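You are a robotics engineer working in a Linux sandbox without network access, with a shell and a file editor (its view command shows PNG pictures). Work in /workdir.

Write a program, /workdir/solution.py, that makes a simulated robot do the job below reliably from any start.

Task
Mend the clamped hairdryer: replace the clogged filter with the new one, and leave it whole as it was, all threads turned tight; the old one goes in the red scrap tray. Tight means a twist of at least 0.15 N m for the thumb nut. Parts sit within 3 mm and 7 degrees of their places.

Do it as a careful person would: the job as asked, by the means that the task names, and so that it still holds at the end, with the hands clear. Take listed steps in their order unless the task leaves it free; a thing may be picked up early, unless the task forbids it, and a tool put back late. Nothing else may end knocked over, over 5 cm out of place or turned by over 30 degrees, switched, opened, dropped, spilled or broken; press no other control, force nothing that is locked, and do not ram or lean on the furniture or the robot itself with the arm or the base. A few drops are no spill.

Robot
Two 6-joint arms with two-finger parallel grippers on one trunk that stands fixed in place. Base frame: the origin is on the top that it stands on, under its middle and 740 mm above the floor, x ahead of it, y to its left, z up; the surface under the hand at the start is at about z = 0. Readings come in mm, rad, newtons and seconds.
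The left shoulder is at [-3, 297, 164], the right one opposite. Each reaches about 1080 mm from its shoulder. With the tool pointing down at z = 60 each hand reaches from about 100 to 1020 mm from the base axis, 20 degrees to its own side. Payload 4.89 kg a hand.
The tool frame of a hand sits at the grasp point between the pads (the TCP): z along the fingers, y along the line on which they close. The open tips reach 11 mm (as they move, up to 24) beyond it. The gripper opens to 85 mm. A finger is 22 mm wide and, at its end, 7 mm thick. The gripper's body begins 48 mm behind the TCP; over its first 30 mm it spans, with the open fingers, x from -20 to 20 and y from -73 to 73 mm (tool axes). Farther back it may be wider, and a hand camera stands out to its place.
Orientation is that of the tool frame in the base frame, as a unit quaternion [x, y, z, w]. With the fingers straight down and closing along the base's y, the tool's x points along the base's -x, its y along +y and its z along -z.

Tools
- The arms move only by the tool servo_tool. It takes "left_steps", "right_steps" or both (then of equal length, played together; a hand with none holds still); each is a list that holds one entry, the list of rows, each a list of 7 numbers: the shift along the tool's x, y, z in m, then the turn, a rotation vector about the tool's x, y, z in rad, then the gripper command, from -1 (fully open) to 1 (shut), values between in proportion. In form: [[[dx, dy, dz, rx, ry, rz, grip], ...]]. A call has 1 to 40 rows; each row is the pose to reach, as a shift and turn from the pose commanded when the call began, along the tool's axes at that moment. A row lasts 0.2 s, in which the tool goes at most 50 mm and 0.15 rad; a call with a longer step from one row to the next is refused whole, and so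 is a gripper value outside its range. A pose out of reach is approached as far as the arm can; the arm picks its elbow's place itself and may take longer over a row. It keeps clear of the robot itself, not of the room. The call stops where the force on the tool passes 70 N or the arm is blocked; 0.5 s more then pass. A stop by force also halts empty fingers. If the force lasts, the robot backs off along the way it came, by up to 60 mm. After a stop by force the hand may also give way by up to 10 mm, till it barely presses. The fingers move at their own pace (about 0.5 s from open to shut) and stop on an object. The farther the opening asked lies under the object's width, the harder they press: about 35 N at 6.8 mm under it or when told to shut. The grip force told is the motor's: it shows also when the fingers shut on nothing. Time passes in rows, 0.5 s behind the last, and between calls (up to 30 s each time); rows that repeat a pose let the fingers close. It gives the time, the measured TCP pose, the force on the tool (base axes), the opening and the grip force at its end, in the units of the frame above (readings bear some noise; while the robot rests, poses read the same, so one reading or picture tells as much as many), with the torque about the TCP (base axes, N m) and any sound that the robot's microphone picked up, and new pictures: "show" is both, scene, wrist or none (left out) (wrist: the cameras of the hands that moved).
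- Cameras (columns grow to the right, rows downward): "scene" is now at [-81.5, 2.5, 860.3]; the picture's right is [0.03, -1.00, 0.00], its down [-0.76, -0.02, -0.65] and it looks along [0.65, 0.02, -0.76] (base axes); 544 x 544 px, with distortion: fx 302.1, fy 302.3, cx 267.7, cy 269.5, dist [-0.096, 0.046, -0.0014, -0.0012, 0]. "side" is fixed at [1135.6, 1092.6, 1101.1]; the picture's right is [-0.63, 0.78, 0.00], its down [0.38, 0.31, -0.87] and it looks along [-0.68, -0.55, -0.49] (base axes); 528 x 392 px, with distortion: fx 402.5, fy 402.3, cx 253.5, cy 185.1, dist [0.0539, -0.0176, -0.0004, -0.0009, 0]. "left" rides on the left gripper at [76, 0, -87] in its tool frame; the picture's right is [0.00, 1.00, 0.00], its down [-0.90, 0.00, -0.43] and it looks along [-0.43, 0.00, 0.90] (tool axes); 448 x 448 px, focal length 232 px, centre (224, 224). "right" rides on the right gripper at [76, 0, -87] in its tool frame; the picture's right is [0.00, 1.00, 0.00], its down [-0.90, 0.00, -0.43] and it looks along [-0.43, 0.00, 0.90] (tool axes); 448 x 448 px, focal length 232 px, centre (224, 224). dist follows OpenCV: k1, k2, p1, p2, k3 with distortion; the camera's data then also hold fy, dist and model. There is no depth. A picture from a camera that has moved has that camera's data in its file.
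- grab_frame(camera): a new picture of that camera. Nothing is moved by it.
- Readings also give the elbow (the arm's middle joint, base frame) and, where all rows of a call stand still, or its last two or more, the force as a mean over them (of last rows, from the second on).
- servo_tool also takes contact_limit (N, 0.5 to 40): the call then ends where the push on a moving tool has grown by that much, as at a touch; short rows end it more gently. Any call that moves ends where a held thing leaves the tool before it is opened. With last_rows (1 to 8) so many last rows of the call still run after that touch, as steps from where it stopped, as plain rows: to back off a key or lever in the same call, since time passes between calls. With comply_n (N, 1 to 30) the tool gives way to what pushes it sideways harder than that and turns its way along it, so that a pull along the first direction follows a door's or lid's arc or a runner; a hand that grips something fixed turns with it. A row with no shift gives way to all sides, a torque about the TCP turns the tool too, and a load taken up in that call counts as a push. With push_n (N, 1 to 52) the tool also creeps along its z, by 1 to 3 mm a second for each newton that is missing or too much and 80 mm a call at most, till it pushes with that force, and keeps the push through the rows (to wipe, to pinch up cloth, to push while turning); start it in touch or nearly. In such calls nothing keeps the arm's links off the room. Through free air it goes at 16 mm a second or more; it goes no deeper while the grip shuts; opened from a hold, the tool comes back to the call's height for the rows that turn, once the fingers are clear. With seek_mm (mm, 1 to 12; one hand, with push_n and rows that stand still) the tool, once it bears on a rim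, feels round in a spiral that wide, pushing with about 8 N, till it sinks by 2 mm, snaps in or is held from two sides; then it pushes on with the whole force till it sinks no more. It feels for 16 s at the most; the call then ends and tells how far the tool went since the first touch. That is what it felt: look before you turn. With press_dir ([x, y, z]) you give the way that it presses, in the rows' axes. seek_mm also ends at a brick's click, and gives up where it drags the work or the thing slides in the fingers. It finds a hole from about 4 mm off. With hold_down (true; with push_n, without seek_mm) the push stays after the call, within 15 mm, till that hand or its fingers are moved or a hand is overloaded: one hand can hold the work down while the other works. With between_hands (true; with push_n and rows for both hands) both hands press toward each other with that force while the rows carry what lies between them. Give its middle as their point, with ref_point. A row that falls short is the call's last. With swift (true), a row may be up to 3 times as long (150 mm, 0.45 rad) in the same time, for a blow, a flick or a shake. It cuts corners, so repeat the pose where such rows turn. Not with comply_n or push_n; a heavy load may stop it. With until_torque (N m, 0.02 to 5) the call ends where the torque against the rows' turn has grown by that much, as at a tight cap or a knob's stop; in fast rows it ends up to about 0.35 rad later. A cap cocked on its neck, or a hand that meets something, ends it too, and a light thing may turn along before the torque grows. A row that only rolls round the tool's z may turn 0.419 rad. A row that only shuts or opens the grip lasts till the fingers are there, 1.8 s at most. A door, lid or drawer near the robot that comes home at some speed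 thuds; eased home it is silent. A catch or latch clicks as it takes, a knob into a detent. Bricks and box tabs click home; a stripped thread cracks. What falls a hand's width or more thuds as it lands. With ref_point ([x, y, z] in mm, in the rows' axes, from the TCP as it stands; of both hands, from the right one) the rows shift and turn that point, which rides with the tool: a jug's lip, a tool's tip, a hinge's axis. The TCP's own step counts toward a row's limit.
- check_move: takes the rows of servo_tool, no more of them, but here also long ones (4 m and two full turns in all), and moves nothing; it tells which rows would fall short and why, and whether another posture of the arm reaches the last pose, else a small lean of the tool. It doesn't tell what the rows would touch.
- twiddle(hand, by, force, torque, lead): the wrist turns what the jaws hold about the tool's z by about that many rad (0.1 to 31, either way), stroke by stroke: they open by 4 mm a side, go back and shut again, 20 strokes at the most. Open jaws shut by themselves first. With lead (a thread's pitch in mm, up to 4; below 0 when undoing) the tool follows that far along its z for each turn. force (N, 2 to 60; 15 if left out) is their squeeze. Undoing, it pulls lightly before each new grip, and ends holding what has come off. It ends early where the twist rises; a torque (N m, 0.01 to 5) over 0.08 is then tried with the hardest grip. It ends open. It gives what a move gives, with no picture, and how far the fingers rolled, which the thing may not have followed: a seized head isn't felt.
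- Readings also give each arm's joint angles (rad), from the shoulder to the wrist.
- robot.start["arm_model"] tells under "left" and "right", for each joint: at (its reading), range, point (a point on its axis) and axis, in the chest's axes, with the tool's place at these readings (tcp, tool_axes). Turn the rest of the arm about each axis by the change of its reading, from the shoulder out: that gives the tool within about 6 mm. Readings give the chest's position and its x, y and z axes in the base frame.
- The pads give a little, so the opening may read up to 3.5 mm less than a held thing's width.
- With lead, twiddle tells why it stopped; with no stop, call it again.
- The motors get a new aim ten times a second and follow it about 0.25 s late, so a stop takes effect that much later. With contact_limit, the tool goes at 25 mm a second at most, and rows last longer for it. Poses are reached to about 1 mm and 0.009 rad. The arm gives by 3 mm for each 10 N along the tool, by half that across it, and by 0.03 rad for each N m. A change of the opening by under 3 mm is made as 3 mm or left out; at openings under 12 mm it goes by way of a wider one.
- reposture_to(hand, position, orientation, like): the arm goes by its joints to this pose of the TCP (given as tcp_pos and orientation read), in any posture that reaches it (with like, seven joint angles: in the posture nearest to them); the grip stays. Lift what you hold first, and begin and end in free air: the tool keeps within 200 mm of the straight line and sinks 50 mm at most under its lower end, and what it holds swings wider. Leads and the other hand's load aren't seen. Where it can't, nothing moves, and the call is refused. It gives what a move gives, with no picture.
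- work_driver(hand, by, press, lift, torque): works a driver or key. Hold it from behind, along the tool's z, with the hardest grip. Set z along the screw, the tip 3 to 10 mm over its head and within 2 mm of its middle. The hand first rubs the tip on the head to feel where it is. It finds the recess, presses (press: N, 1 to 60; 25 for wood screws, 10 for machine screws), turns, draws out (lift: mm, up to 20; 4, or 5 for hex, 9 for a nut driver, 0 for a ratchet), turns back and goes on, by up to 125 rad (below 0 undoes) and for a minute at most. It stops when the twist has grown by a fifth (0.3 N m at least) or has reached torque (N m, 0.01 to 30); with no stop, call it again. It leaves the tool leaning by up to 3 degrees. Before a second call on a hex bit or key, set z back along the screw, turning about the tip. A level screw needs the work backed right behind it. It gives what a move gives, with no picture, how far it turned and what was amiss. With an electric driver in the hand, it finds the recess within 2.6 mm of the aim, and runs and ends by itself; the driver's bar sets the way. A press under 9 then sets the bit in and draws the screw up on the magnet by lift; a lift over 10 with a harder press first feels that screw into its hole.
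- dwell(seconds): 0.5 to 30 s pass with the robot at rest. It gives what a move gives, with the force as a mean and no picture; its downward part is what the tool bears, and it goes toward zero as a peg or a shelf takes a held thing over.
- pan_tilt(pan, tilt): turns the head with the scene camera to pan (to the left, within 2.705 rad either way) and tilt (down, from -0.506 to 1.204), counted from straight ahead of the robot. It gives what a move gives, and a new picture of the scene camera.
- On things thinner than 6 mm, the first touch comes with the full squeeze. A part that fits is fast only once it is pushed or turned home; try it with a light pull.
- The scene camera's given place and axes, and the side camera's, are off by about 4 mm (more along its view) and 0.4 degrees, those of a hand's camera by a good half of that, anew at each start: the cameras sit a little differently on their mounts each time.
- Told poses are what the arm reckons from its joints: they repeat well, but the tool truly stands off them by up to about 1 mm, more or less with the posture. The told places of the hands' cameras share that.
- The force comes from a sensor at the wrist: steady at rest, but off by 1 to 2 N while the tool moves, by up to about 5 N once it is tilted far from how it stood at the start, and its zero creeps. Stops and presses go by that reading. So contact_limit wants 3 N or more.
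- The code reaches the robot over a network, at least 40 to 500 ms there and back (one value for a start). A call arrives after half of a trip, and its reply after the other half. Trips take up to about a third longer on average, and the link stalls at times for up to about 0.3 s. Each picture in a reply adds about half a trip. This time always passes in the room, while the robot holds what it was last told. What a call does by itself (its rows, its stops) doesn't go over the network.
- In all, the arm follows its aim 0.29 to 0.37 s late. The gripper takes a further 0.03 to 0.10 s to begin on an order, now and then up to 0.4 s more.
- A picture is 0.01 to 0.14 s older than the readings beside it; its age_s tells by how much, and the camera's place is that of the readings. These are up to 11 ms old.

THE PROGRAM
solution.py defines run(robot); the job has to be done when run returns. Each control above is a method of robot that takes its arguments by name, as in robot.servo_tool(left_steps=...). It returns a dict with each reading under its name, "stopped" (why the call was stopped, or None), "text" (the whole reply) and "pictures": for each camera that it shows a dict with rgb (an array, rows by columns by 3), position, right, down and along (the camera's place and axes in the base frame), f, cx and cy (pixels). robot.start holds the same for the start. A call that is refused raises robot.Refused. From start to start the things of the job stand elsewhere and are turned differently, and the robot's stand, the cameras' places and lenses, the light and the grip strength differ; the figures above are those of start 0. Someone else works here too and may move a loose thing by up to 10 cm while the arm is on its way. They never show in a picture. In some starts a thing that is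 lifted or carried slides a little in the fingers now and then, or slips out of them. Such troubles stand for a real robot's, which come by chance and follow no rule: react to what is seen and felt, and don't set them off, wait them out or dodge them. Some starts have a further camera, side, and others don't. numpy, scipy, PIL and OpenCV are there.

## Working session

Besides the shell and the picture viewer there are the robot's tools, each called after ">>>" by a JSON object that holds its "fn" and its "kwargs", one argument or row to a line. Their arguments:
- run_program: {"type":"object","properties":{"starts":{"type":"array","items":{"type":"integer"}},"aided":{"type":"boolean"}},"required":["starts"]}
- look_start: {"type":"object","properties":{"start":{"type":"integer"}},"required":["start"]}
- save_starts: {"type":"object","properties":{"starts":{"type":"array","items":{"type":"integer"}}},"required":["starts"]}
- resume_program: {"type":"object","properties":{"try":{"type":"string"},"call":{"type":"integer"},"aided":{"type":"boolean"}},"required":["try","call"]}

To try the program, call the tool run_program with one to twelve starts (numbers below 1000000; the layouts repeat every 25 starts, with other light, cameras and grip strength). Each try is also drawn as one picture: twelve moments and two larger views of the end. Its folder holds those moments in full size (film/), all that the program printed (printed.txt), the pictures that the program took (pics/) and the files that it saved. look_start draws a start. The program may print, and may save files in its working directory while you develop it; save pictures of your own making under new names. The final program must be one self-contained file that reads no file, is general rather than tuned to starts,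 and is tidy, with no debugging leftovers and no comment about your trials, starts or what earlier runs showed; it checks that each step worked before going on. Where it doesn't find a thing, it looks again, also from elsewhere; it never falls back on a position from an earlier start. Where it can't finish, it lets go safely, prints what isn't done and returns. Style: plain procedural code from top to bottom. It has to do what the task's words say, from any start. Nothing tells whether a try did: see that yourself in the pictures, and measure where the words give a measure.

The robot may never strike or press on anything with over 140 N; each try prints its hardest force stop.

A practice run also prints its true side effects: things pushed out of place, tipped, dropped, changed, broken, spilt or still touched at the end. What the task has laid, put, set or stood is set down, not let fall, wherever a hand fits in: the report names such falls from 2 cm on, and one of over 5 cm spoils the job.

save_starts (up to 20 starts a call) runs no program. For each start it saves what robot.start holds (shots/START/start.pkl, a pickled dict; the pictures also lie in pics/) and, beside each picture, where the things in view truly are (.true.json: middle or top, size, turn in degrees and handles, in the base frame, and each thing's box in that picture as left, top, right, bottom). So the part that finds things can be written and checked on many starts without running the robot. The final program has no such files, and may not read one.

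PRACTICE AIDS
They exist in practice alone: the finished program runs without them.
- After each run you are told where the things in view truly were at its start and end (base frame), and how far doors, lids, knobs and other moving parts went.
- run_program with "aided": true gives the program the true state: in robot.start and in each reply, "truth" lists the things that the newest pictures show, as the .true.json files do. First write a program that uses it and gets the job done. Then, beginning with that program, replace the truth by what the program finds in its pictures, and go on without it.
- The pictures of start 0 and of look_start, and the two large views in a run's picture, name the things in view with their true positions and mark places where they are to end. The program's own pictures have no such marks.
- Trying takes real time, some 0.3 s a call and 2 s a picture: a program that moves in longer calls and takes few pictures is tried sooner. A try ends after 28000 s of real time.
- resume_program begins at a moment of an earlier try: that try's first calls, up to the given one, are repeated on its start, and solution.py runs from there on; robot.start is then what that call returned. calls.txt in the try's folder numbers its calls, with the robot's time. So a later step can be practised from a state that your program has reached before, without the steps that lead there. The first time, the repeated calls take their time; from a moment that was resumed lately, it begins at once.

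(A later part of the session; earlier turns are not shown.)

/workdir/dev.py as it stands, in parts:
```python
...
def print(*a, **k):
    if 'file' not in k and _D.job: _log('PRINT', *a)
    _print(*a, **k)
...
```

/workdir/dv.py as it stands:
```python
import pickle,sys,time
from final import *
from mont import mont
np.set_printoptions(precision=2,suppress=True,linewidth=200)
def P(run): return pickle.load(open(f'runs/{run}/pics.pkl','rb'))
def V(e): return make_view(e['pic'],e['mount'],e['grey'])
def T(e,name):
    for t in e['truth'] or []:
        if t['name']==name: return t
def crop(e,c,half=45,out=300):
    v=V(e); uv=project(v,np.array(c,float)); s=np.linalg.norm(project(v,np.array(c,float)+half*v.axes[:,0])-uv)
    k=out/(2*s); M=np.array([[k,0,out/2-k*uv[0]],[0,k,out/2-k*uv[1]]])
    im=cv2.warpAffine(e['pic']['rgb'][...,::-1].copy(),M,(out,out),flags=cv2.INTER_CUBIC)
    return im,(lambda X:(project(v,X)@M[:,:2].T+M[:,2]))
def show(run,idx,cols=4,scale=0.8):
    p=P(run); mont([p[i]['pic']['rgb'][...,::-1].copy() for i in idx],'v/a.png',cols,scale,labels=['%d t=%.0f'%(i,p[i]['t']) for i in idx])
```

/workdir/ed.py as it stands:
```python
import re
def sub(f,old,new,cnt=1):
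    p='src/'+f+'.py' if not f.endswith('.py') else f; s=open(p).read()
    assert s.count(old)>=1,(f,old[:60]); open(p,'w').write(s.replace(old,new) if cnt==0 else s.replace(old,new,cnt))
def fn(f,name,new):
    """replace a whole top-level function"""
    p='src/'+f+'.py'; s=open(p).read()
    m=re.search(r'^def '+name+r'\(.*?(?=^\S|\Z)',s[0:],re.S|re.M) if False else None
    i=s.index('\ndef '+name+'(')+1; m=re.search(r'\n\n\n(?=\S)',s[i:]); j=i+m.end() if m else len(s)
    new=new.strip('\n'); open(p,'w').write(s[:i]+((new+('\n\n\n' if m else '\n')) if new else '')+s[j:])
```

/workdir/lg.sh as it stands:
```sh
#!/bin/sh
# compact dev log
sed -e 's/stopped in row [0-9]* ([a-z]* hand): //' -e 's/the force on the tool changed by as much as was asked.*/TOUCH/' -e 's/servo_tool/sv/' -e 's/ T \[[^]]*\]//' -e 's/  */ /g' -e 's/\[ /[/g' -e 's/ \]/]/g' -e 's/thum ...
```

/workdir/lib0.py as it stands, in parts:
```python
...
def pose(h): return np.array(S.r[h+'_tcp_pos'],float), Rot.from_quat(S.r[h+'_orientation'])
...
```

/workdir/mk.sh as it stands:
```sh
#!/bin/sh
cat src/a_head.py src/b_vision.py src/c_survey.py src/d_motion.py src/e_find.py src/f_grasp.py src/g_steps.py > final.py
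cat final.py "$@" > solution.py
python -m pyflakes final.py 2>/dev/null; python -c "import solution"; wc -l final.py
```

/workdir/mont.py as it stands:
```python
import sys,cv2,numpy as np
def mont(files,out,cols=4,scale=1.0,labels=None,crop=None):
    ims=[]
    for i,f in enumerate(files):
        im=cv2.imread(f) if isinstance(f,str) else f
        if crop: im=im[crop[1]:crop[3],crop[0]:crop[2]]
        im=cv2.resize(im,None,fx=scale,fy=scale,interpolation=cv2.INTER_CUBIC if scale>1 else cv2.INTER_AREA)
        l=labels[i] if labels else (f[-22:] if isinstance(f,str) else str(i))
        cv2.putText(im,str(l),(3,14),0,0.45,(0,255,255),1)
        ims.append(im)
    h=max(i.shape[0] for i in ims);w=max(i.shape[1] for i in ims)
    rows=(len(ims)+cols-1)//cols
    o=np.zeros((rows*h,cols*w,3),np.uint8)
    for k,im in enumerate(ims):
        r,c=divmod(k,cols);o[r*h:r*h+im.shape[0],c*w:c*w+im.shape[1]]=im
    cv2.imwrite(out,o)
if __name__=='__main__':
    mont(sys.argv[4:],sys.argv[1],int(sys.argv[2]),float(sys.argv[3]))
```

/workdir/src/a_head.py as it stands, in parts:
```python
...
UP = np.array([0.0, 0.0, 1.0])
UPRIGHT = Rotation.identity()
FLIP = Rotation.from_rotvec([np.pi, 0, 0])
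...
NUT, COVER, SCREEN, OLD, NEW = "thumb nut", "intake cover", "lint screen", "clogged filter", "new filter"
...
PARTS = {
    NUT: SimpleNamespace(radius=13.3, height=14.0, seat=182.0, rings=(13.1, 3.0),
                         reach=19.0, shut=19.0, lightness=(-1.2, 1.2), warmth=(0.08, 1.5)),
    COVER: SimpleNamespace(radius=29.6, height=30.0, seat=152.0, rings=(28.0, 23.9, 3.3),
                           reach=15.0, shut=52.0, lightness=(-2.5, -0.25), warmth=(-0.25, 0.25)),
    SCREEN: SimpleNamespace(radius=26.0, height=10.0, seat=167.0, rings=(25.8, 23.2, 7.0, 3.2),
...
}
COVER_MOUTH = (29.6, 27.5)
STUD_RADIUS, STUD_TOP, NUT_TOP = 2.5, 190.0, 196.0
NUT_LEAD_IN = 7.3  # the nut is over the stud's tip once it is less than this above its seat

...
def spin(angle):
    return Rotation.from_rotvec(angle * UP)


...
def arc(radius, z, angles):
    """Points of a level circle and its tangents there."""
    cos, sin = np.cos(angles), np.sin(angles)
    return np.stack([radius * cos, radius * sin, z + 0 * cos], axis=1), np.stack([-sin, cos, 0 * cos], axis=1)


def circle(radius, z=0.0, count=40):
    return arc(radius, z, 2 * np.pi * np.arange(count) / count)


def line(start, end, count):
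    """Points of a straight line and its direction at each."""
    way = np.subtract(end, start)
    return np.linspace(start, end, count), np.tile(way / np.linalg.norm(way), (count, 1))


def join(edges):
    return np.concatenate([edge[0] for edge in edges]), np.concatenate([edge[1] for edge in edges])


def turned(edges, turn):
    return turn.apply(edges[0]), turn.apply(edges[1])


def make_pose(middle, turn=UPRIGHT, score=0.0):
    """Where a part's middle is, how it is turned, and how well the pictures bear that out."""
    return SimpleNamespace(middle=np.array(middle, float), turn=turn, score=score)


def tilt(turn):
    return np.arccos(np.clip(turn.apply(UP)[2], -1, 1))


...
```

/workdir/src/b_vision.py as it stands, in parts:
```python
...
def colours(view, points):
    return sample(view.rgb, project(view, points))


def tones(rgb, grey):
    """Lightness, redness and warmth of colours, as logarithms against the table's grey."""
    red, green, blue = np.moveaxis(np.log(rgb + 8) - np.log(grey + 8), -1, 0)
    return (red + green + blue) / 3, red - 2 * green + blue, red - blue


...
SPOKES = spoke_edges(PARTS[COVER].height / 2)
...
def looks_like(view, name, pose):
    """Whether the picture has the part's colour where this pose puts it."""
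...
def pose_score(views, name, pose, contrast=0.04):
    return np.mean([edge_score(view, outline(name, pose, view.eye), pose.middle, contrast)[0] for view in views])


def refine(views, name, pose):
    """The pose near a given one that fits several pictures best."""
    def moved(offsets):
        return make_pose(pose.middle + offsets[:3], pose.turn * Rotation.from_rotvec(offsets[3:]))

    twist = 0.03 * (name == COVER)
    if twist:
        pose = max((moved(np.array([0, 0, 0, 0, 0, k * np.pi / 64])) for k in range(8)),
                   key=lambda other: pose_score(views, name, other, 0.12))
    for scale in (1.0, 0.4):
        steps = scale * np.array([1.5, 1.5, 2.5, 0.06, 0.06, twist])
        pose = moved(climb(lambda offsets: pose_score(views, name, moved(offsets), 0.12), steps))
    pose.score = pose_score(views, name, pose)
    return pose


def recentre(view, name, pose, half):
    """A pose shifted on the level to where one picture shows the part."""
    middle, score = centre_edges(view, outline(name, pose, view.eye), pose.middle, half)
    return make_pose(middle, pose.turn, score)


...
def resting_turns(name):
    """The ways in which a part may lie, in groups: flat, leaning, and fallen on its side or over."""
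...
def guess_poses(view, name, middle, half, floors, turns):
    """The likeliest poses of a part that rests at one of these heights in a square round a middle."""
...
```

View /workdir/v/a.png

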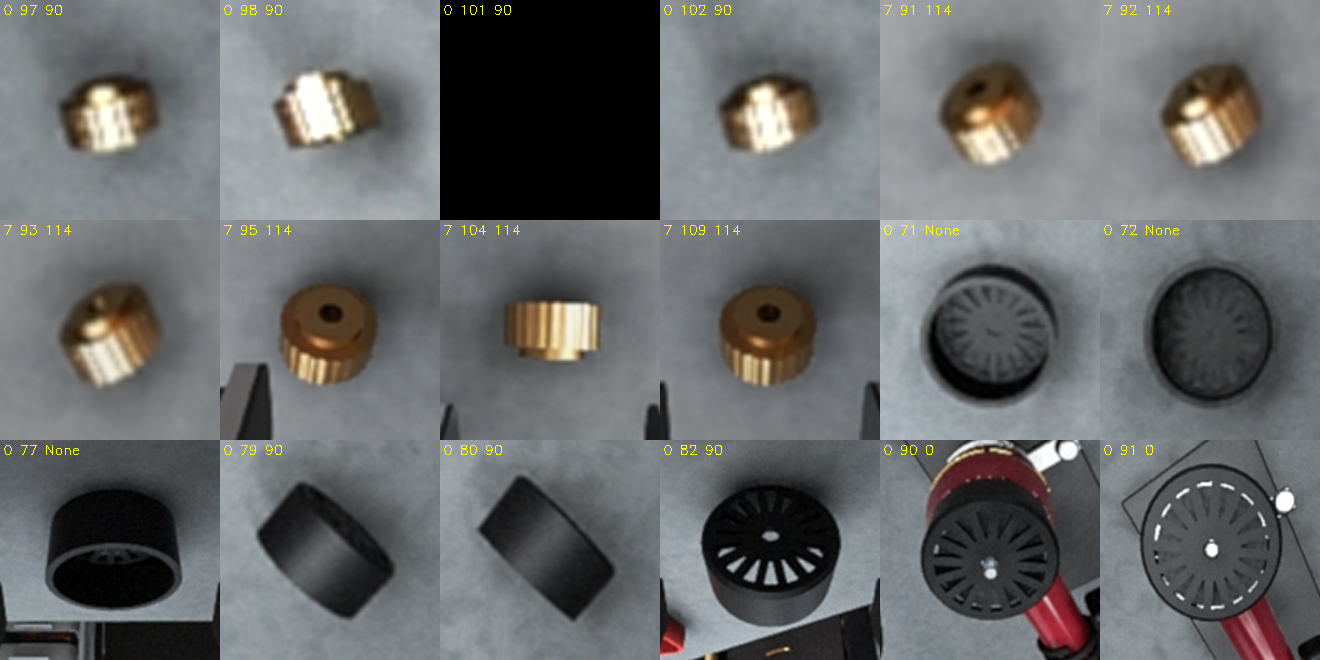

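```bash
cd /workdir && python - <<'EOF'
from dv import *
ims=[];lab=[]
for r in ('017_start1','017_start2','017_start3','017_start6','017_start7'):
    p=P(r); last={}
    for name in (NUT,SCREEN,NEW,OLD):
        seq=[]
        for i,e in enumerate(p):
            t=T(e,name)
            if t and 'tilt' in t and (not seq or abs(seq[-1][1]-t['tilt'])>10): seq.append((i,t['tilt']))
        print(r,name,seq)
        for lo,hi in ((80,100),(170,181)):
            c=[(np.linalg.norm(V(e).eye-T(e,name)['centre']),i) for i,e in enumerate(p) if T(e,name) and lo<=T(e,name).get('tilt',0)<hi and not e['held']]
            if c and len(ims)<24 and name!=OLD:
                i=min(c)[1]; im,f=crop(p[i],T(p[i],name)['centre'],20 if name==NUT else 34,220); ims.append(im); lab.append('%s %d %s'%(r[-1],i,T(p[i],name)['tilt']))
p=P('017_start1')
for i,n in ((35,SCREEN),):
    im,f=crop(p[i],T(p[i],n)['centre'],34,220); ims.append(im); lab.append('upright')
mont(ims,'v/a.png',6,1,labels=lab)
EOF
```

```text
017_start1 thumb nut [(0, 0), (96, 179)]
017_start1 lint screen [(0, 0)]
017_start1 new filter [(0, 0), (61, 180)]
017_start1 clogged filter [(33, 0), (45, 180)]
017_start2 thumb nut [(0, 0)]
017_start2 lint screen [(0, 0), (80, 180)]
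017_start2 new filter [(0, 0), (59, 90), (65, 147), (66, 180)]
017_start2 clogged filter [(31, 0)]
017_start3 thumb nut [(0, 0)]
017_start3 lint screen [(0, 0), (108, 180)]
017_start3 new filter [(0, 0), (56, 29), (77, 180), (87, 90), (93, 176)]
017_start3 clogged filter [(33, 0)]
017_start6 thumb nut [(0, 0), (117, 90), (133, 0)]
017_start6 lint screen [(0, 0), (72, 90), (77, 180)]
017_start6 new filter [(0, 0)]
017_start6 clogged filter [(31, 0)]
017_start7 thumb nut [(0, 0), (91, 114), (111, 90)]
017_start7 lint screen [(0, 0)]
017_start7 new filter [(0, 0), (61, 180)]
017_start7 clogged filter [(33, 0), (45, 180)]
```

View /workdir/v/a.png

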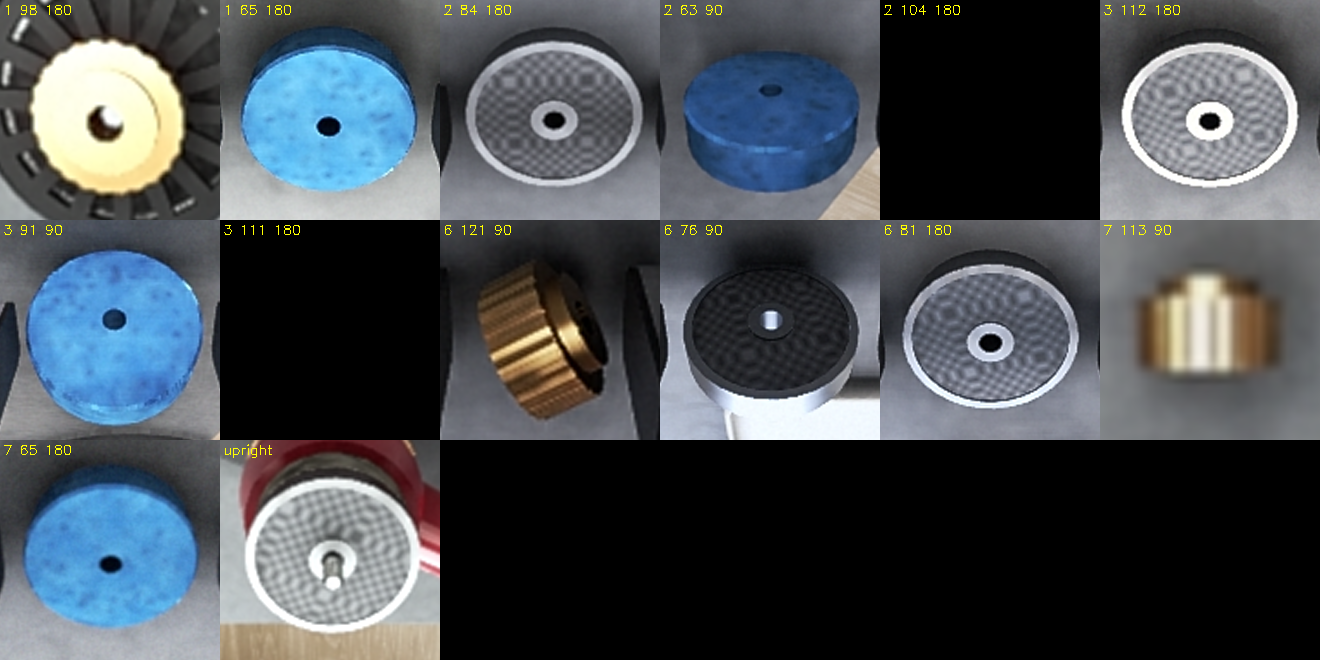

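```bash
cd /workdir && cat > e5.py <<'EOF'
from ed import *
sub('a_head','''COVER_MOUTH = (29.6, 27.5)
''','''COVER_MOUTH = (29.6, 27.5)
COLLAR_RADIUS, COLLAR_HEIGHT = 9.0, 4.0  # under the nut's knurled body
''')
fn('b_vision','outline','''
def face_edges(name, end):
    """The edges on a part's top (end 1) or underside (end -1)."""
    part = PARTS[name]
    z = end * part.height / 2
    if name == COVER and end < 0:
        return [circle(radius, z) for radius in COVER_MOUTH]
    if name == NUT and end < 0:
        return [circle(part.rings[0], z + COLLAR_HEIGHT), circle(part.rings[1], z)]
    return [circle(radius, z) for radius in part.rings] + [SPOKES] * (name == COVER)


def outline(name, pose, eye):
    """The edges that a part shows to an eye, as offsets from its middle."""
    part = PARTS[name]
    x, y, z = pose.turn.apply(eye - pose.middle, inverse=True)
    end, aside = np.copysign(1, z), np.hypot(x, y)
    face_on = abs(z) - part.height / 2 > 0.3 * aside
    edges = face_edges(name, end) if face_on else []
    if not face_on or abs(np.cos(tilt(pose.turn))) < 0.7 < aside / (2 * part.radius):
        seen = np.arctan2(y, x) + np.arccos(min(part.radius / aside, 1)) * np.linspace(-1, 1, 20)
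        ends = {1: part.height / 2, -1: -part.height / 2 + COLLAR_HEIGHT * (name == NUT)}
        near, far = arc(part.radius, ends[end], seen), arc(part.radius, ends[-end], seen)
        edges += [far] + [near] * (not face_on) + [line(near[0][k], far[0][k], 12) for k in (0, -1)]
        if name == NUT and not face_on:
            edges.append(arc(COLLAR_RADIUS, -part.height / 2, seen + np.pi * (end < 0)))
    return turned(join(edges), pose.turn)
''')
EOF
python e5.py; ./mk.sh; cat > t8.py <<'EOF'
from dv import *
import os
def true_pose(t,lean=None):
    return t['centre'],t['tilt']
# on-side nut: best guesses in single far views, and two-view refinement
for r,pairs in (('017_start0',[(97,98),(98,102)]),('017_start7',[(111,112),(113,114)]),('017_start6',[(117,118),(118,119)])):
    p=P(r)
    for i,j in pairs:
        t=T(p[i],NUT); 
        if not t or not T(p[j],NUT): print('skip',r,i,j); continue
        vs=[V(p[i]),V(p[j])]; c=np.array(t['centre'])
        flat,lean,fallen=resting_turns(NUT)
        fallen=[spin(k*np.pi/18)*Rotation.from_rotvec([0,np.pi/2,0]) for k in range(36)]
        print(r,i,j,t['tilt'],t['yaw'])
        for nm,turns in (('flat',flat+[FLIP]),('lean',lean),('side',fallen)):
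            g=guess_poses(vs[0],NUT,c,10,[4],turns)[:3]
            o=[]
            for x in g:
                f=refine(vs,NUT,x); a=f.turn.apply(UP)
                o.append('%.2f>%.2f t%.0f az%.0f e%.1f'%(x.score,f.score,np.degrees(tilt(f.turn)),np.degrees(np.arctan2(a[1],a[0])),np.linalg.norm(f.middle-c)))
            print('   ',nm,o)
EOF
python t8.py
```

```text
1343 final.py
017_start0 97 98 90 -75.0
    flat ['0.40>0.36 t177 az-102 e2.5', '0.39>0.36 t14 az156 e5.2']
    lean ['0.43>0.33 t23 az33 e6.9', '0.41>0.33 t30 az-143 e5.3', '0.41>0.36 t17 az141 e5.8']
    side ['0.47>0.43 t90 az13 e1.6', '0.44>0.43 t90 az13 e1.8', '0.38>0.35 t86 az-167 e2.6']
017_start0 98 102 90 -75.0
    flat ['0.35>0.38 t160 az-143 e6.4', '0.31>0.35 t21 az-138 e3.2']
    lean ['0.35>0.35 t23 az-137 e3.2', '0.33>0.30 t15 az124 e5.9', '0.33>0.34 t17 az-66 e6.2']
    side ['0.34>0.33 t88 az-13 e8.6', '0.34>0.35 t98 az-42 e7.2', '0.33>0.28 t89 az58 e3.0']
017_start7 111 112 90 90.0
    flat ['0.43>0.44 t17 az-32 e17.1', '0.42>0.45 t167 az175 e15.8']
    lean ['0.46>0.38 t24 az-1 e5.6', '0.44>0.36 t24 az-175 e3.3', '0.42>0.40 t30 az-3 e16.5']
    side ['0.51>0.45 t91 az-1 e4.7', '0.44>0.38 t90 az179 e3.6', '0.40>0.45 t94 az-1 e4.3']
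017_start7 113 114 90 90.0
    flat ['0.40>0.22 t174 az-144 e5.2', '0.40>0.22 t3 az33 e2.4']
    lean ['0.42>0.22 t20 az-7 e15.5', '0.41>0.22 t14 az177 e11.9', '0.41>0.22 t15 az-9 e14.1']
    side ['0.34>0.18 t85 az180 e12.2', '0.32>0.18 t90 az90 e8.0', '0.31>0.20 t95 az-0 e10.0']
017_start6 117 118 90 91.0
    flat ['0.47>0.45 t175 az-114 e9.3', '0.47>0.46 t8 az-21 e11.7']
    lean ['0.47>0.46 t6 az-13 e12.0', '0.47>0.46 t16 az177 e12.7', '0.43>0.44 t5 az-15 e13.1']
    side ['0.60>0.52 t94 az1 e1.2', '0.45>0.51 t94 az1 e1.2', '0.41>0.41 t93 az-179 e4.7']
017_start6 118 119 90 91.0
    flat ['0.45>0.39 t10 az-150 e5.3', '0.44>0.43 t170 az-75 e4.3']
    lean ['0.45>0.40 t24 az3 e5.6', '0.44>0.39 t19 az170 e8.5', '0.44>0.38 t20 az33 e5.5']
    side ['0.42>0.49 t94 az0 e1.1', '0.36>0.44 t93 az-180 e5.0', '0.31>0.23 t92 az-90 e7.9']
```

```bash
cd /workdir && cat > t8.py <<'EOF'
from dv import *
for r,pairs in (('017_start7',[(95,104),(104,109)]),('017_start6',[(121,118),(121,117)]),('017_start1',[(98,97),(98,96)]),('017_start0',[(95,93)])):
    p=P(r)
    for i,j in pairs:
        t=T(p[i],NUT); 
        vs=[V(p[i]),V(p[j])]; c=np.array(t['centre'])
        flat,lean,fallen=resting_turns(NUT)
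        fallen=[spin(k*np.pi/18)*Rotation.from_rotvec([0,np.pi/2,0]) for k in range(36)]
        print(r,i,j,t['tilt'],t['yaw'],c,T(p[j],NUT)['centre'])
        for nm,turns in (('flat',flat+[FLIP]),('lean',lean),('side',fallen)):
            g=guess_poses(vs[0],NUT,c,10,[4 if c[2]<100 else c[2]-7],turns)[:3]
            o=[]
            for x in g:
                f=refine(vs,NUT,x); a=f.turn.apply(UP)
                o.append('%.2f>%.2f t%.0f az%.0f e%.1f'%(x.score,f.score,np.degrees(tilt(f.turn)),np.degrees(np.arctan2(a[1],a[0])),np.linalg.norm(f.middle-c)))
            print('   ',nm,o)
EOF
python t8.py; ./lg.sh 017_start1 130 | sed -n '/STAGE nut/,$p' | grep -E 'nut' | head -12
```

```text
017_start7 95 104 114 98.0 [576. 385.  15.] [576.0, 385.0, 15.0]
    flat ['0.73>0.44 t11 az23 e10.9', '0.64>0.40 t178 az110 e8.2']
    lean ['0.68>0.33 t18 az78 e10.4', '0.67>0.37 t7 az-70 e8.4', '0.67>0.37 t9 az-84 e8.1']
    side ['0.51>0.43 t94 az30 e1.4', '0.50>0.47 t87 az-151 e2.5', '0.49>0.62 t113 az29 e1.0']
017_start7 104 109 114 98.0 [576. 385.  15.] [576.0, 385.0, 15.0]
    flat ['0.32>0.36 t5 az-23 e8.3', '0.30>0.24 t177 az2 e5.5']
    lean ['0.33>0.26 t29 az5 e4.9', '0.33>0.22 t21 az94 e6.8', '0.32>0.26 t4 az-41 e9.3']
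    side ['0.36>0.44 t83 az-153 e3.0', '0.31>0.32 t87 az-142 e4.8', '0.30>0.41 t94 az31 e1.6']
017_start6 121 118 90 91.0 [ 427. -176.   13.] [427.0, -176.0, 13.0]
    flat ['0.42>0.38 t2 az-120 e2.3', '0.35>0.30 t159 az-89 e11.4']
    lean ['0.44>0.43 t20 az78 e6.7', '0.40>0.41 t15 az111 e6.9', '0.37>0.42 t19 az62 e6.0']
    side ['0.45>0.51 t87 az-1 e0.7', '0.41>0.42 t89 az-179 e3.5', '0.38>0.33 t84 az-1 e9.6']
017_start6 121 117 90 91.0 [ 427. -176.   13.] [427.0, -176.0, 13.0]
    flat ['0.42>0.46 t3 az-49 e1.7', '0.35>0.36 t173 az-20 e7.1']
    lean ['0.44>0.40 t20 az78 e6.8', '0.40>0.37 t16 az106 e6.9', '0.37>0.40 t20 az74 e6.8']
    side ['0.45>0.60 t88 az-1 e0.6', '0.41>0.45 t88 az-179 e2.9', '0.38>0.60 t88 az-1 e0.6']
017_start1 98 97 180 35.0 [ 580. -179.  192.] [580.0, -179.0, 192.0]
    flat ['0.70>0.81 t177 az-32 e1.3', '0.70>0.74 t2 az-40 e1.4']
    lean ['0.63>0.73 t13 az-144 e2.4', '0.63>0.71 t23 az166 e3.3', '0.61>0.74 t1 az-37 e1.4']
    side ['0.38>0.46 t85 az163 e4.2', '0.38>0.22 t90 az158 e12.9', '0.37>0.45 t84 az172 e4.6']
017_start1 98 96 180 35.0 [ 580. -179.  192.] [579.0, -180.0, 207.0]
    flat ['0.70>0.46 t178 az77 e6.8', '0.70>0.42 t4 az-99 e1.4']
    lean ['0.63>0.42 t18 az-135 e7.9', '0.63>0.43 t24 az179 e8.0', '0.61>0.47 t13 az-10 e7.7']
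    side ['0.38>0.29 t84 az171 e7.3', '0.38>0.29 t90 az157 e13.6', '0.37>0.29 t84 az172 e6.5']
017_start0 95 93 0 -88.0 [522. 105.   7.] [522.0, 105.0, 7.0]
    flat ['0.80>0.48 t2 az64 e9.8', '0.52>0.73 t178 az-125 e4.8']
    lean ['0.45>0.49 t2 az75 e10.0', '0.45>0.49 t2 az60 e11.7', '0.45>0.89 t1 az107 e1.0']
    side ['0.40>0.38 t79 az44 e15.6', '0.37>0.41 t73 az41 e17.1', '0.35>0.20 t84 az31 e21.9']
 727.7 STAGE nut 1.5 [448.3 -33.8 62.] 0.5235987755982988 tilt 114.60413757127469
 745.5 PRINT The nut: staged.
 751.3 find nut pic 92 [441.9 -36.6 5.7] tilt 1.4 sc 0.93
 759.3 recheck 6 nut pic 94 [-0.7 -0.7 0.] [441.1 -37.3 7.] tilt 0.0 sc 0.85
 759.3 recheck 2.4 nut pic 94 [-0.8 -0.4 0.] [441.2 -37.4 7.] tilt 0.0 sc 0.85
 766.6 recheck 3 nut pic 95 [-0.7 0.3 0.] [440.5 -37. 7.] tilt 0.0 sc 0.73
 776.7 held nut pic 96 slide [-0.6 0.1 0.] w 25.9 15.4 [578.9 -179.5 207.] tilt 0.6 sc 0.67 ERR [-0.1 0.5 -0.] ttilt 179
 860.4 find nut pic 98 [581. -178.7 190.9] tilt 1.1 sc 0.74 ERR [1. 0.3 -1.1] ttilt 180
 863.6 recheck 6 nut pic 99 [1.1 0.1 0.] [582.1 -178.6 189.] tilt 0.0 sc 0.80 ERR [2.1 0.4 -3.] ttilt 180
 863.6 recheck 2.4 nut pic 99 [1.2 0.1 0.] [582.1 -178.7 189.] tilt 0.0 sc 0.79 ERR [2.1 0.3 -3.] ttilt 180
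 947.7 find nut pic 101 [580.7 -178.5 188.2] tilt 1.9 sc 0.73 ERR [0.7 0.5 -0.8] ttilt 180
 950.9 recheck 6 nut pic 102 [-0.2 0.2 0.] [580.6 -178.3 189.] tilt 0.0 sc 0.81 ERR [0.6 0.7 0.] ttilt 180
```

```bash
cd /workdir && cat > e6.py <<'EOF'
from ed import *
sub('b_vision','''    twist = 0.03 * (name == COVER)
    if twist:
        pose = max((moved(np.array([0, 0, 0, 0, 0, k * np.pi / 64])) for k in range(8)),
                   key=lambda other: pose_score(views, name, other, 0.12))
''','''    def best(choices):
        return max((moved(np.array(offsets)) for offsets in choices), key=lambda other: pose_score(views, name, other, 0.12))

    ray = (pose.middle - views[0].eye) / np.linalg.norm(pose.middle - views[0].eye)
    pose = best([*(depth * ray), 0, 0, 0] for depth in np.arange(-7.5, 8, 1.5))
    twist = 0.03 * (name == COVER)
    if twist:
        pose = best([0, 0, 0, 0, 0, k * np.pi / 64] for k in range(8))
''')
EOF
python e6.py; ./mk.sh; cat > t9.py <<'EOF'
from dv import *
import os,re
for r in sorted(os.listdir('runs')):
    if r[:3] not in ('014','015','017'): continue
    p=P(r); L=open(f'runs/{r}/dev.txt').read().split('\n'); f=None
    for l in L:
        if 'find thumb nut' in l: f=int(l.split('pic')[1].split()[0])
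        m=re.search(r'recheck 2.4 thumb nut pic (\d+) \[.*?\] \[(.*?)\] tilt 0.0',l)
        if m:
            i=int(m.group(1)); c=np.array(m.group(2).split(),float)
            if c[2]>100: continue
            vs=[V(p[i]),V(p[f-1]),V(p[f])]; t=T(p[i],NUT); o=[]
            for turn in (UPRIGHT,FLIP):
                a=recentre(vs[0],NUT,make_pose(c,turn),4); b=refine(vs,NUT,a); 
                o.append('near %.2f all %.2f ref %.2f dz %.1f'%(a.score,pose_score(vs,NUT,a),b.score,b.middle[2]-c[2]))
            print(r,i,t and t['tilt'],'|'.join(o))
EOF
python t9.py
```

```text
1347 final.py
014_start1 86 0 near 0.92 all 0.91 ref 0.92 dz 0.3|near 0.77 all 0.85 ref 0.90 dz 1.1
014_start2 68 0 near 0.91 all 0.88 ref 0.89 dz -0.1|near 0.76 all 0.83 ref 0.87 dz 0.9
014_start3 68 0 near 0.89 all 0.90 ref 0.91 dz 0.2|near 0.75 all 0.84 ref 0.90 dz 1.3
015_start25 72 None near 0.92 all 0.89 ref 0.92 dz 1.3|near 0.78 all 0.81 ref 0.88 dz 2.4
015_start30 68 None near 0.92 all 0.91 ref 0.93 dz 0.7|near 0.73 all 0.82 ref 0.89 dz 1.6
015_start31 74 None near 0.90 all 0.89 ref 0.91 dz 1.0|near 0.73 all 0.81 ref 0.88 dz 2.1
015_start32 71 None near 0.89 all 0.80 ref 0.87 dz 2.0|near 0.75 all 0.66 ref 0.85 dz 2.7
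015_start32 75 None near 0.90 all 0.82 ref 0.90 dz 2.3|near 0.76 all 0.68 ref 0.88 dz 2.7
015_start33 68 None near 0.90 all 0.85 ref 0.90 dz 1.6|near 0.72 all 0.73 ref 0.87 dz 2.1
015_start35 71 None near 0.91 all 0.91 ref 0.93 dz 0.4|near 0.75 all 0.83 ref 0.90 dz 1.3
017_start0 95 0 near 0.84 all 0.85 ref 0.90 dz 0.5|near 0.51 all 0.74 ref 0.83 dz 0.8
017_start1 89 0 near 0.83 all 0.82 ref 0.89 dz 0.7|near 0.46 all 0.71 ref 0.82 dz 1.0
017_start1 94 None near 0.85 all 0.85 ref 0.89 dz -1.3|near 0.91 all 0.89 ref 0.91 dz -0.1
017_start2 117 0 near 0.91 all 0.84 ref 0.91 dz 2.3|near 0.78 all 0.77 ref 0.88 dz 3.1
017_start3 137 0 near 0.91 all 0.89 ref 0.92 dz 1.0|near 0.75 all 0.79 ref 0.89 dz 1.8
017_start6 115 0 near 0.86 all 0.90 ref 0.90 dz 0.1|near 0.52 all 0.75 ref 0.80 dz 0.6
017_start6 136 0 near 0.89 all 0.92 ref 0.92 dz -0.3|near 0.75 all 0.85 ref 0.90 dz 0.6
017_start7 89 0 near 0.88 all 0.84 ref 0.92 dz 0.7|near 0.43 all 0.70 ref 0.82 dz 1.1
```

```bash
cd /workdir && g(){ ./lg.sh 017_start$1 ${5:-135} | grep -v -E 'tray|stud|reject' | grep -m1 -B$3 -A$4 "$2"; echo; }; g 2 'fingers met' 4 0; g 2 'cover: it is no' 5 8; g 3 'slipped' 2 14 330 | cut -c1-330 | grep -v grasps; g 6 'not sit straight' 6 4; g 6 'nut: it slipped' 6 2; for r in $(ls runs | grep -E '^01[457]'); do grep -h ' find ' runs/$r/dev.txt; done | awk '{n=$3" "$4; for(i=1;i<=NF;i++){if($i=="tilt")t=$(i+1); if($i=="sc")s=$(i+1)}; k=n (t>15?" askew":" flat"); c[k]++; if(!(k in m)||s<m[k])m[k]=s; a[k]+=s} END{for(k in c)print k,c[k],m[k],a[k]/c[k]}' | sort
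```

```text
 435.0 recheck 6 new pic 52 [1. -1.8 0.] [550.6 -260.8 12.5] tilt 0.0 sc 0.82 ERR [-0.4 -0.8 0.5] ttilt 0
 435.0 recheck 2.4 new pic 52 [0.5 -1.2 0.] [550.6 -260.8 12.5] tilt 0.0 sc 0.82 ERR [-0.4 -0.8 0.5] ttilt 0
 435.0 grasps right 617 yaw -1.05 lean 0.00 open 66 z 29.0 cost -1.0
 451.7 sv right [545.7 -251.9 32.2] F [-1.5, 0.3, 2.3] w 67.1 0.1 TOUCH
 451.7 PRINT The new: the fingers met something on the way.

 797.5 PRINT The cover: staged.
 808.0 find cover pic 94 [590.1 -136.5 23.9] tilt 88.9 sc 0.75 ERR [-0.9 0.5 -6.1] ttilt 90
 808.0 grasps right 70 yaw -0.52 lean -0.50 open 73 z 34.6 cost 2.3
 810.2 grasps right 70 yaw -0.52 lean -0.50 open 73 z 34.6 cost 2.3
 817.1 recheck 6 cover pic 96 [3.6 -4. 0.] [593.7 -140.5 23.9] tilt 88.9 sc 0.24 ERR [2.7 -3.5 -6.1] ttilt 90
 817.1 PRINT The cover: it is no longer where it was seen.
 829.9 find cover pic 98 [590.3 -137. 24.1] tilt 88.9 sc 0.74 ERR [-0.7 0. -5.9] ttilt 90
 829.9 grasps right 70 yaw -0.52 lean -0.50 open 73 z 34.8 cost 2.3
 832.0 grasps right 70 yaw -0.52 lean -0.50 open 73 z 34.8 cost 2.3
 839.0 recheck 6 cover pic 100 [3.5 -2.6 0.] [593.8 -139.6 24.1] tilt 88.9 sc 0.24 ERR [2.8 -2.6 -5.9] ttilt 90
 839.0 PRINT The cover: it is no longer where it was seen.
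 851.1 find cover pic 102 [590.2 -136.8 26.3] tilt 89.5 sc 0.75 ERR [-0.8 0.2 -3.7] ttilt 90
 851.1 grasps right 70 yaw -0.52 lean -0.50 open 73 z 40.3 cost 2.5
 853.0 grasps right 70 yaw -0.52 lean -0.50 open 73 z 40.3 cost 2.5

 436.3 recheck 3 new pic 54 [-0. -0.1 0.] [467. -147.7 12.5] tilt 0.0 sc 0.86 ERR [0. 0.3 0.5] ttilt 0
 445.6 held new pic 55 slide [-0. 0.1 0.] w 43.3 2.3 [444.3 -134.8 60.6] tilt 0.0 sc 0.86 ERR [-0.7 0.2 0.6] ttilt 0
 445.6 PRINT The new: it slipped out of the fingers.
 529.3 BLOCKED [84.8 -353.1 238.] 0.00 0.00 at [264.3 -443. 238.1] 0.01 -0.00 [-0.817, -0.901, 0.0, 2.339, 1.443, 1.574, -0.822] time: 529.3 left_tcp_pos: [425.2, 317.5, 389.6] left_orientation: [-0.001, 1.0, -0.001, 0.002] left_wrist_force: [-0.4, 0.1, -0.9] left_torque: [-0.04, -0.06, 0.01] left_width: 64.5 left_grip_force: 0
 529.3 PRINT The new: the right hand did not reach its aim.
 543.4 find new pic 75 [443.9 46.8 194.6] tilt 23.3 sc 0.46 ERR [-78.1 -0.2 -23.4] ttilt 29
 549.6 recheck 6 new pic 77 [-2. 5.9 0.] [441.8 52.7 194.6] tilt 23.3 sc 0.18 ERR [-61.2 9.7 186.6] ttilt 180
 549.6 PRINT The new: it is no longer where it was seen.
 563.9 find new pic 82 [503.7 42.6 6.8] tilt 1.4 sc 0.91 ERR [0.7 -0.4 -1.2] ttilt 180
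 579.9 recheck 6 new pic 84 [0.1 0.8 0.] [503.8 43.4 7.5] tilt 0.0 sc 0.80 ERR [0.8 0.4 -0.5] ttilt 180
 579.9 recheck 2.4 new pic 84 [-0. 0.5 0.] [503.8 43.4 7.5] tilt 0.0 sc 0.80 ERR [0.8 0.4 -0.5] ttilt 180
 587.2 recheck 3 new pic 85 [-0.3 -0. 0.] [503.5 43.4 7.5] tilt 0.0 sc 0.77 ERR [0.5 0.4 -0.5] ttilt 180
 591.1 sv right [513.3 37.4 28.4] F [-0.6, -0.6, 0.5] w 45.1 5.7 the held thing left the tool; the commanded pose is now th

 456.1 recheck 2.4 new pic 52 [-0.5 0. 0.] [509.4 -328.6 12.5] tilt 0.0 sc 0.92 ERR [0.4 0.4 0.5] ttilt 0
 456.1 grasps right 725 yaw 0.00 lean 0.00 open 66 z 29.0 cost -1.4
 464.1 recheck 3 new pic 53 [-0. 0. 0.] [509.3 -328.6 12.5] tilt 0.0 sc 0.85 ERR [0.3 0.4 0.5] ttilt 0
 469.0 sv right [508.6 -328.2 28.9] F [0.3, 0.0, 0.6] w 44.8 5.0 the held thing left the tool; the commanded pose is now th
 474.7 held new pic 54 slide [-0.6 0.3 0.] w 43.8 1.5 [509.7 -326.8 61.5] tilt 0.5 sc 0.79 ERR [-0.3 0.2 0.5] ttilt 0
 481.2 held new pic 55 slide [-10. 0.1 -10.] w 42.7 0.2 [523.8 -49.2 198.5] tilt 0.5 sc 0.20 ERR [2.8 134.8 190.5] ttilt 0
 481.2 PRINT The new: it does not sit straight between the fingers.
 481.2 held new pic 56 slide [8. -0. 3.] w 42.7 0.2 [541.8 -49.3 211.5] tilt 0.5 sc 0.20 ERR [20.8 134.7 203.5] ttilt 0
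 481.2 PRINT While letting go: it slipped out of the fingers.
 491.1 find new pic 59 [521.9 -184.6 7.3] tilt 0.7 sc 0.91 ERR [0.9 -0.6 -0.7] ttilt 0
 491.1 grasps right 518 yaw -0.26 lean 0.00 open 66 z 24.0 cost -1.3

1007.6 grasps right 530 yaw 0.00 lean 0.00 open 41 z 26.0 cost -1.4
1010.4 grasps right 530 yaw 0.00 lean 0.00 open 41 z 26.0 cost -1.4
1017.2 recheck 6 nut pic 120 [-3.2 -0.4 0.] [427.3 -175.4 7.] tilt 0.0 sc 0.35 ERR [0.3 0.6 -6.] ttilt 90
1017.2 recheck 2.4 nut pic 120 [-0.2 -0. 0.] [430.4 -175.1 -0.4] tilt 4.0 sc 0.35 ERR [3.4 0.9 -13.4] ttilt 90
1017.2 grasps right 214 yaw 1.05 lean 0.00 open 35 z 24.6 cost 2.7
1033.1 recheck 3 nut pic 121 [1. 2.8 0.] [431.4 -172.3 -0.4] tilt 4.0 sc 0.29 ERR [4.4 3.7 -13.4] ttilt 90
1037.5 PRINT The nut: it slipped out of the fingers.
1067.0 find nut pic 129 [430.1 -170.5 15.] tilt 85.6 sc 0.48 ERR [-0.9 0.5 2.] ttilt 90
1067.0 grasps right 50 yaw 2.58 lean -0.50 open 41 z 27.5 cost 3.3

The intake flat 1 0.65 0.65
clogged filter flat 35 0.56 0.741143
intake cover askew 8 0.62 0.73375
intake cover flat 62 0.49 0.648226
lint screen askew 1 0.71 0.71
lint screen flat 58 0.63 0.811207
new filter askew 3 0.46 0.586667
new filter flat 39 0.71 0.818974
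thumb nut askew 13 0.45 0.512308
thumb nut flat 115 0.46 0.862957
```

```bash
cd /workdir && cat > t10.py <<'EOF'
from dv import *
import os,re,collections
R=collections.defaultdict(list)
for r in sorted(os.listdir('runs')):
    if r[:3] not in ('014','015','016','017'): continue
    p=P(r)
    for l in open(f'runs/{r}/dev.txt'):
        m=re.search(r'(held|recheck [\d.]+|find) (\w+ \w+) pic (\d+) (?:slide )?(?:\[.*?\] )?(?:w \S+ \S+ )?\[(.*?)\] tilt (\S+) sc (\S+)',l)
        if not m or float(m.group(5))>10 or float(m.group(6))<0.55: continue
        n=m.group(2); e=p[int(m.group(3))]; v=V(e); c=np.array(m.group(4).split(),float); part=PARTS[n]
        skin=join([circle(s*part.radius,part.height/2,20) for s in (.45,.75)])
        rgb=np.median(colours(v,c+skin[0]),axis=0); t=tones(rgb,v.grey)
        R[n,m.group(1)[:4]].append((*t,rgb.max(),looks_like(v,n,make_pose(c))))
for k in sorted(R):
    a=np.array(R[k]); print(k,len(a),'fail',int((1-a[:,4]).sum()),'L %.2f %.2f R %.2f %.2f W %.2f %.2f'%tuple(x for j in range(3) for x in (a[:,j].min(),a[:,j].max())), a[a[:,4]==0][:3,:4].round(2).tolist())
EOF
python t10.py
```

```text
('clogged filter', 'find') 49 fail 0 L -0.10 0.31 R -0.06 -0.03 W 0.11 0.17 []
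('clogged filter', 'held') 50 fail 0 L -0.73 -0.13 R -0.07 -0.00 W 0.03 0.19 []
('clogged filter', 'rech') 84 fail 0 L -0.62 0.07 R -0.06 -0.01 W 0.04 0.20 []
('intake cover', 'find') 70 fail 0 L -0.89 -0.45 R -0.03 0.03 W -0.02 0.08 []
('intake cover', 'held') 14 fail 0 L -1.46 -0.45 R -0.01 0.04 W -0.04 0.02 []
('intake cover', 'rech') 150 fail 1 L -1.45 0.17 R -0.02 0.09 W -0.20 0.05 [[-0.1599999964237213, -0.0, 0.009999999776482582, 122.0]]
('lint screen', 'find') 95 fail 0 L -0.15 0.32 R -0.02 0.03 W -0.02 0.03 []
('lint screen', 'held') 16 fail 0 L -0.56 0.11 R 0.00 0.04 W -0.10 0.04 []
('lint screen', 'rech') 146 fail 12 L -0.66 0.33 R -0.01 0.05 W -0.09 0.02 [[0.23999999463558197, -0.009999999776482582, 0.019999999552965164, 191.25], [0.23999999463558197, -0.009999999776482582, 0.019999999552965164, 191.25], [0.11999999731779099, 0.0, 0.009999999776482582, 170.02000427246094]]
('new filter', 'find') 49 fail 0 L 0.04 0.30 R -0.47 -0.33 W -0.87 -0.42 []
('new filter', 'held') 47 fail 1 L -0.50 0.19 R -0.40 -0.04 W -1.02 -0.68 [[-0.0, -0.3400000035762787, -0.7900000214576721, 217.82000732421875]]
('new filter', 'rech') 89 fail 11 L -0.38 0.29 R -0.47 -0.06 W -1.01 -0.53 [[0.18000000715255737, -0.3499999940395355, -0.7699999809265137, 249.30999755859375], [0.15000000596046448, -0.3100000023841858, -0.550000011920929, 246.05999755859375], [0.14000000059604645, -0.3199999928474426, -0.550000011920929, 246.0500030517578]]
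('thumb nut', 'find') 146 fail 0 L 0.13 0.64 R -0.39 -0.03 W 0.04 0.52 []
('thumb nut', 'held') 13 fail 0 L -0.39 0.44 R -0.33 -0.12 W 0.21 0.81 []
('thumb nut', 'rech') 290 fail 4 L -0.55 0.48 R -0.40 0.05 W 0.02 0.82 [[-0.3400000035762787, -0.05999999865889549, 0.7099999785423279, 135.52999877929688], [-0.3400000035762787, 0.05000000074505806, 0.6200000047683716, 133.6199951171875], [-0.550000011920929, 0.05000000074505806, 0.7799999713897705, 125.70999908447266]]
```

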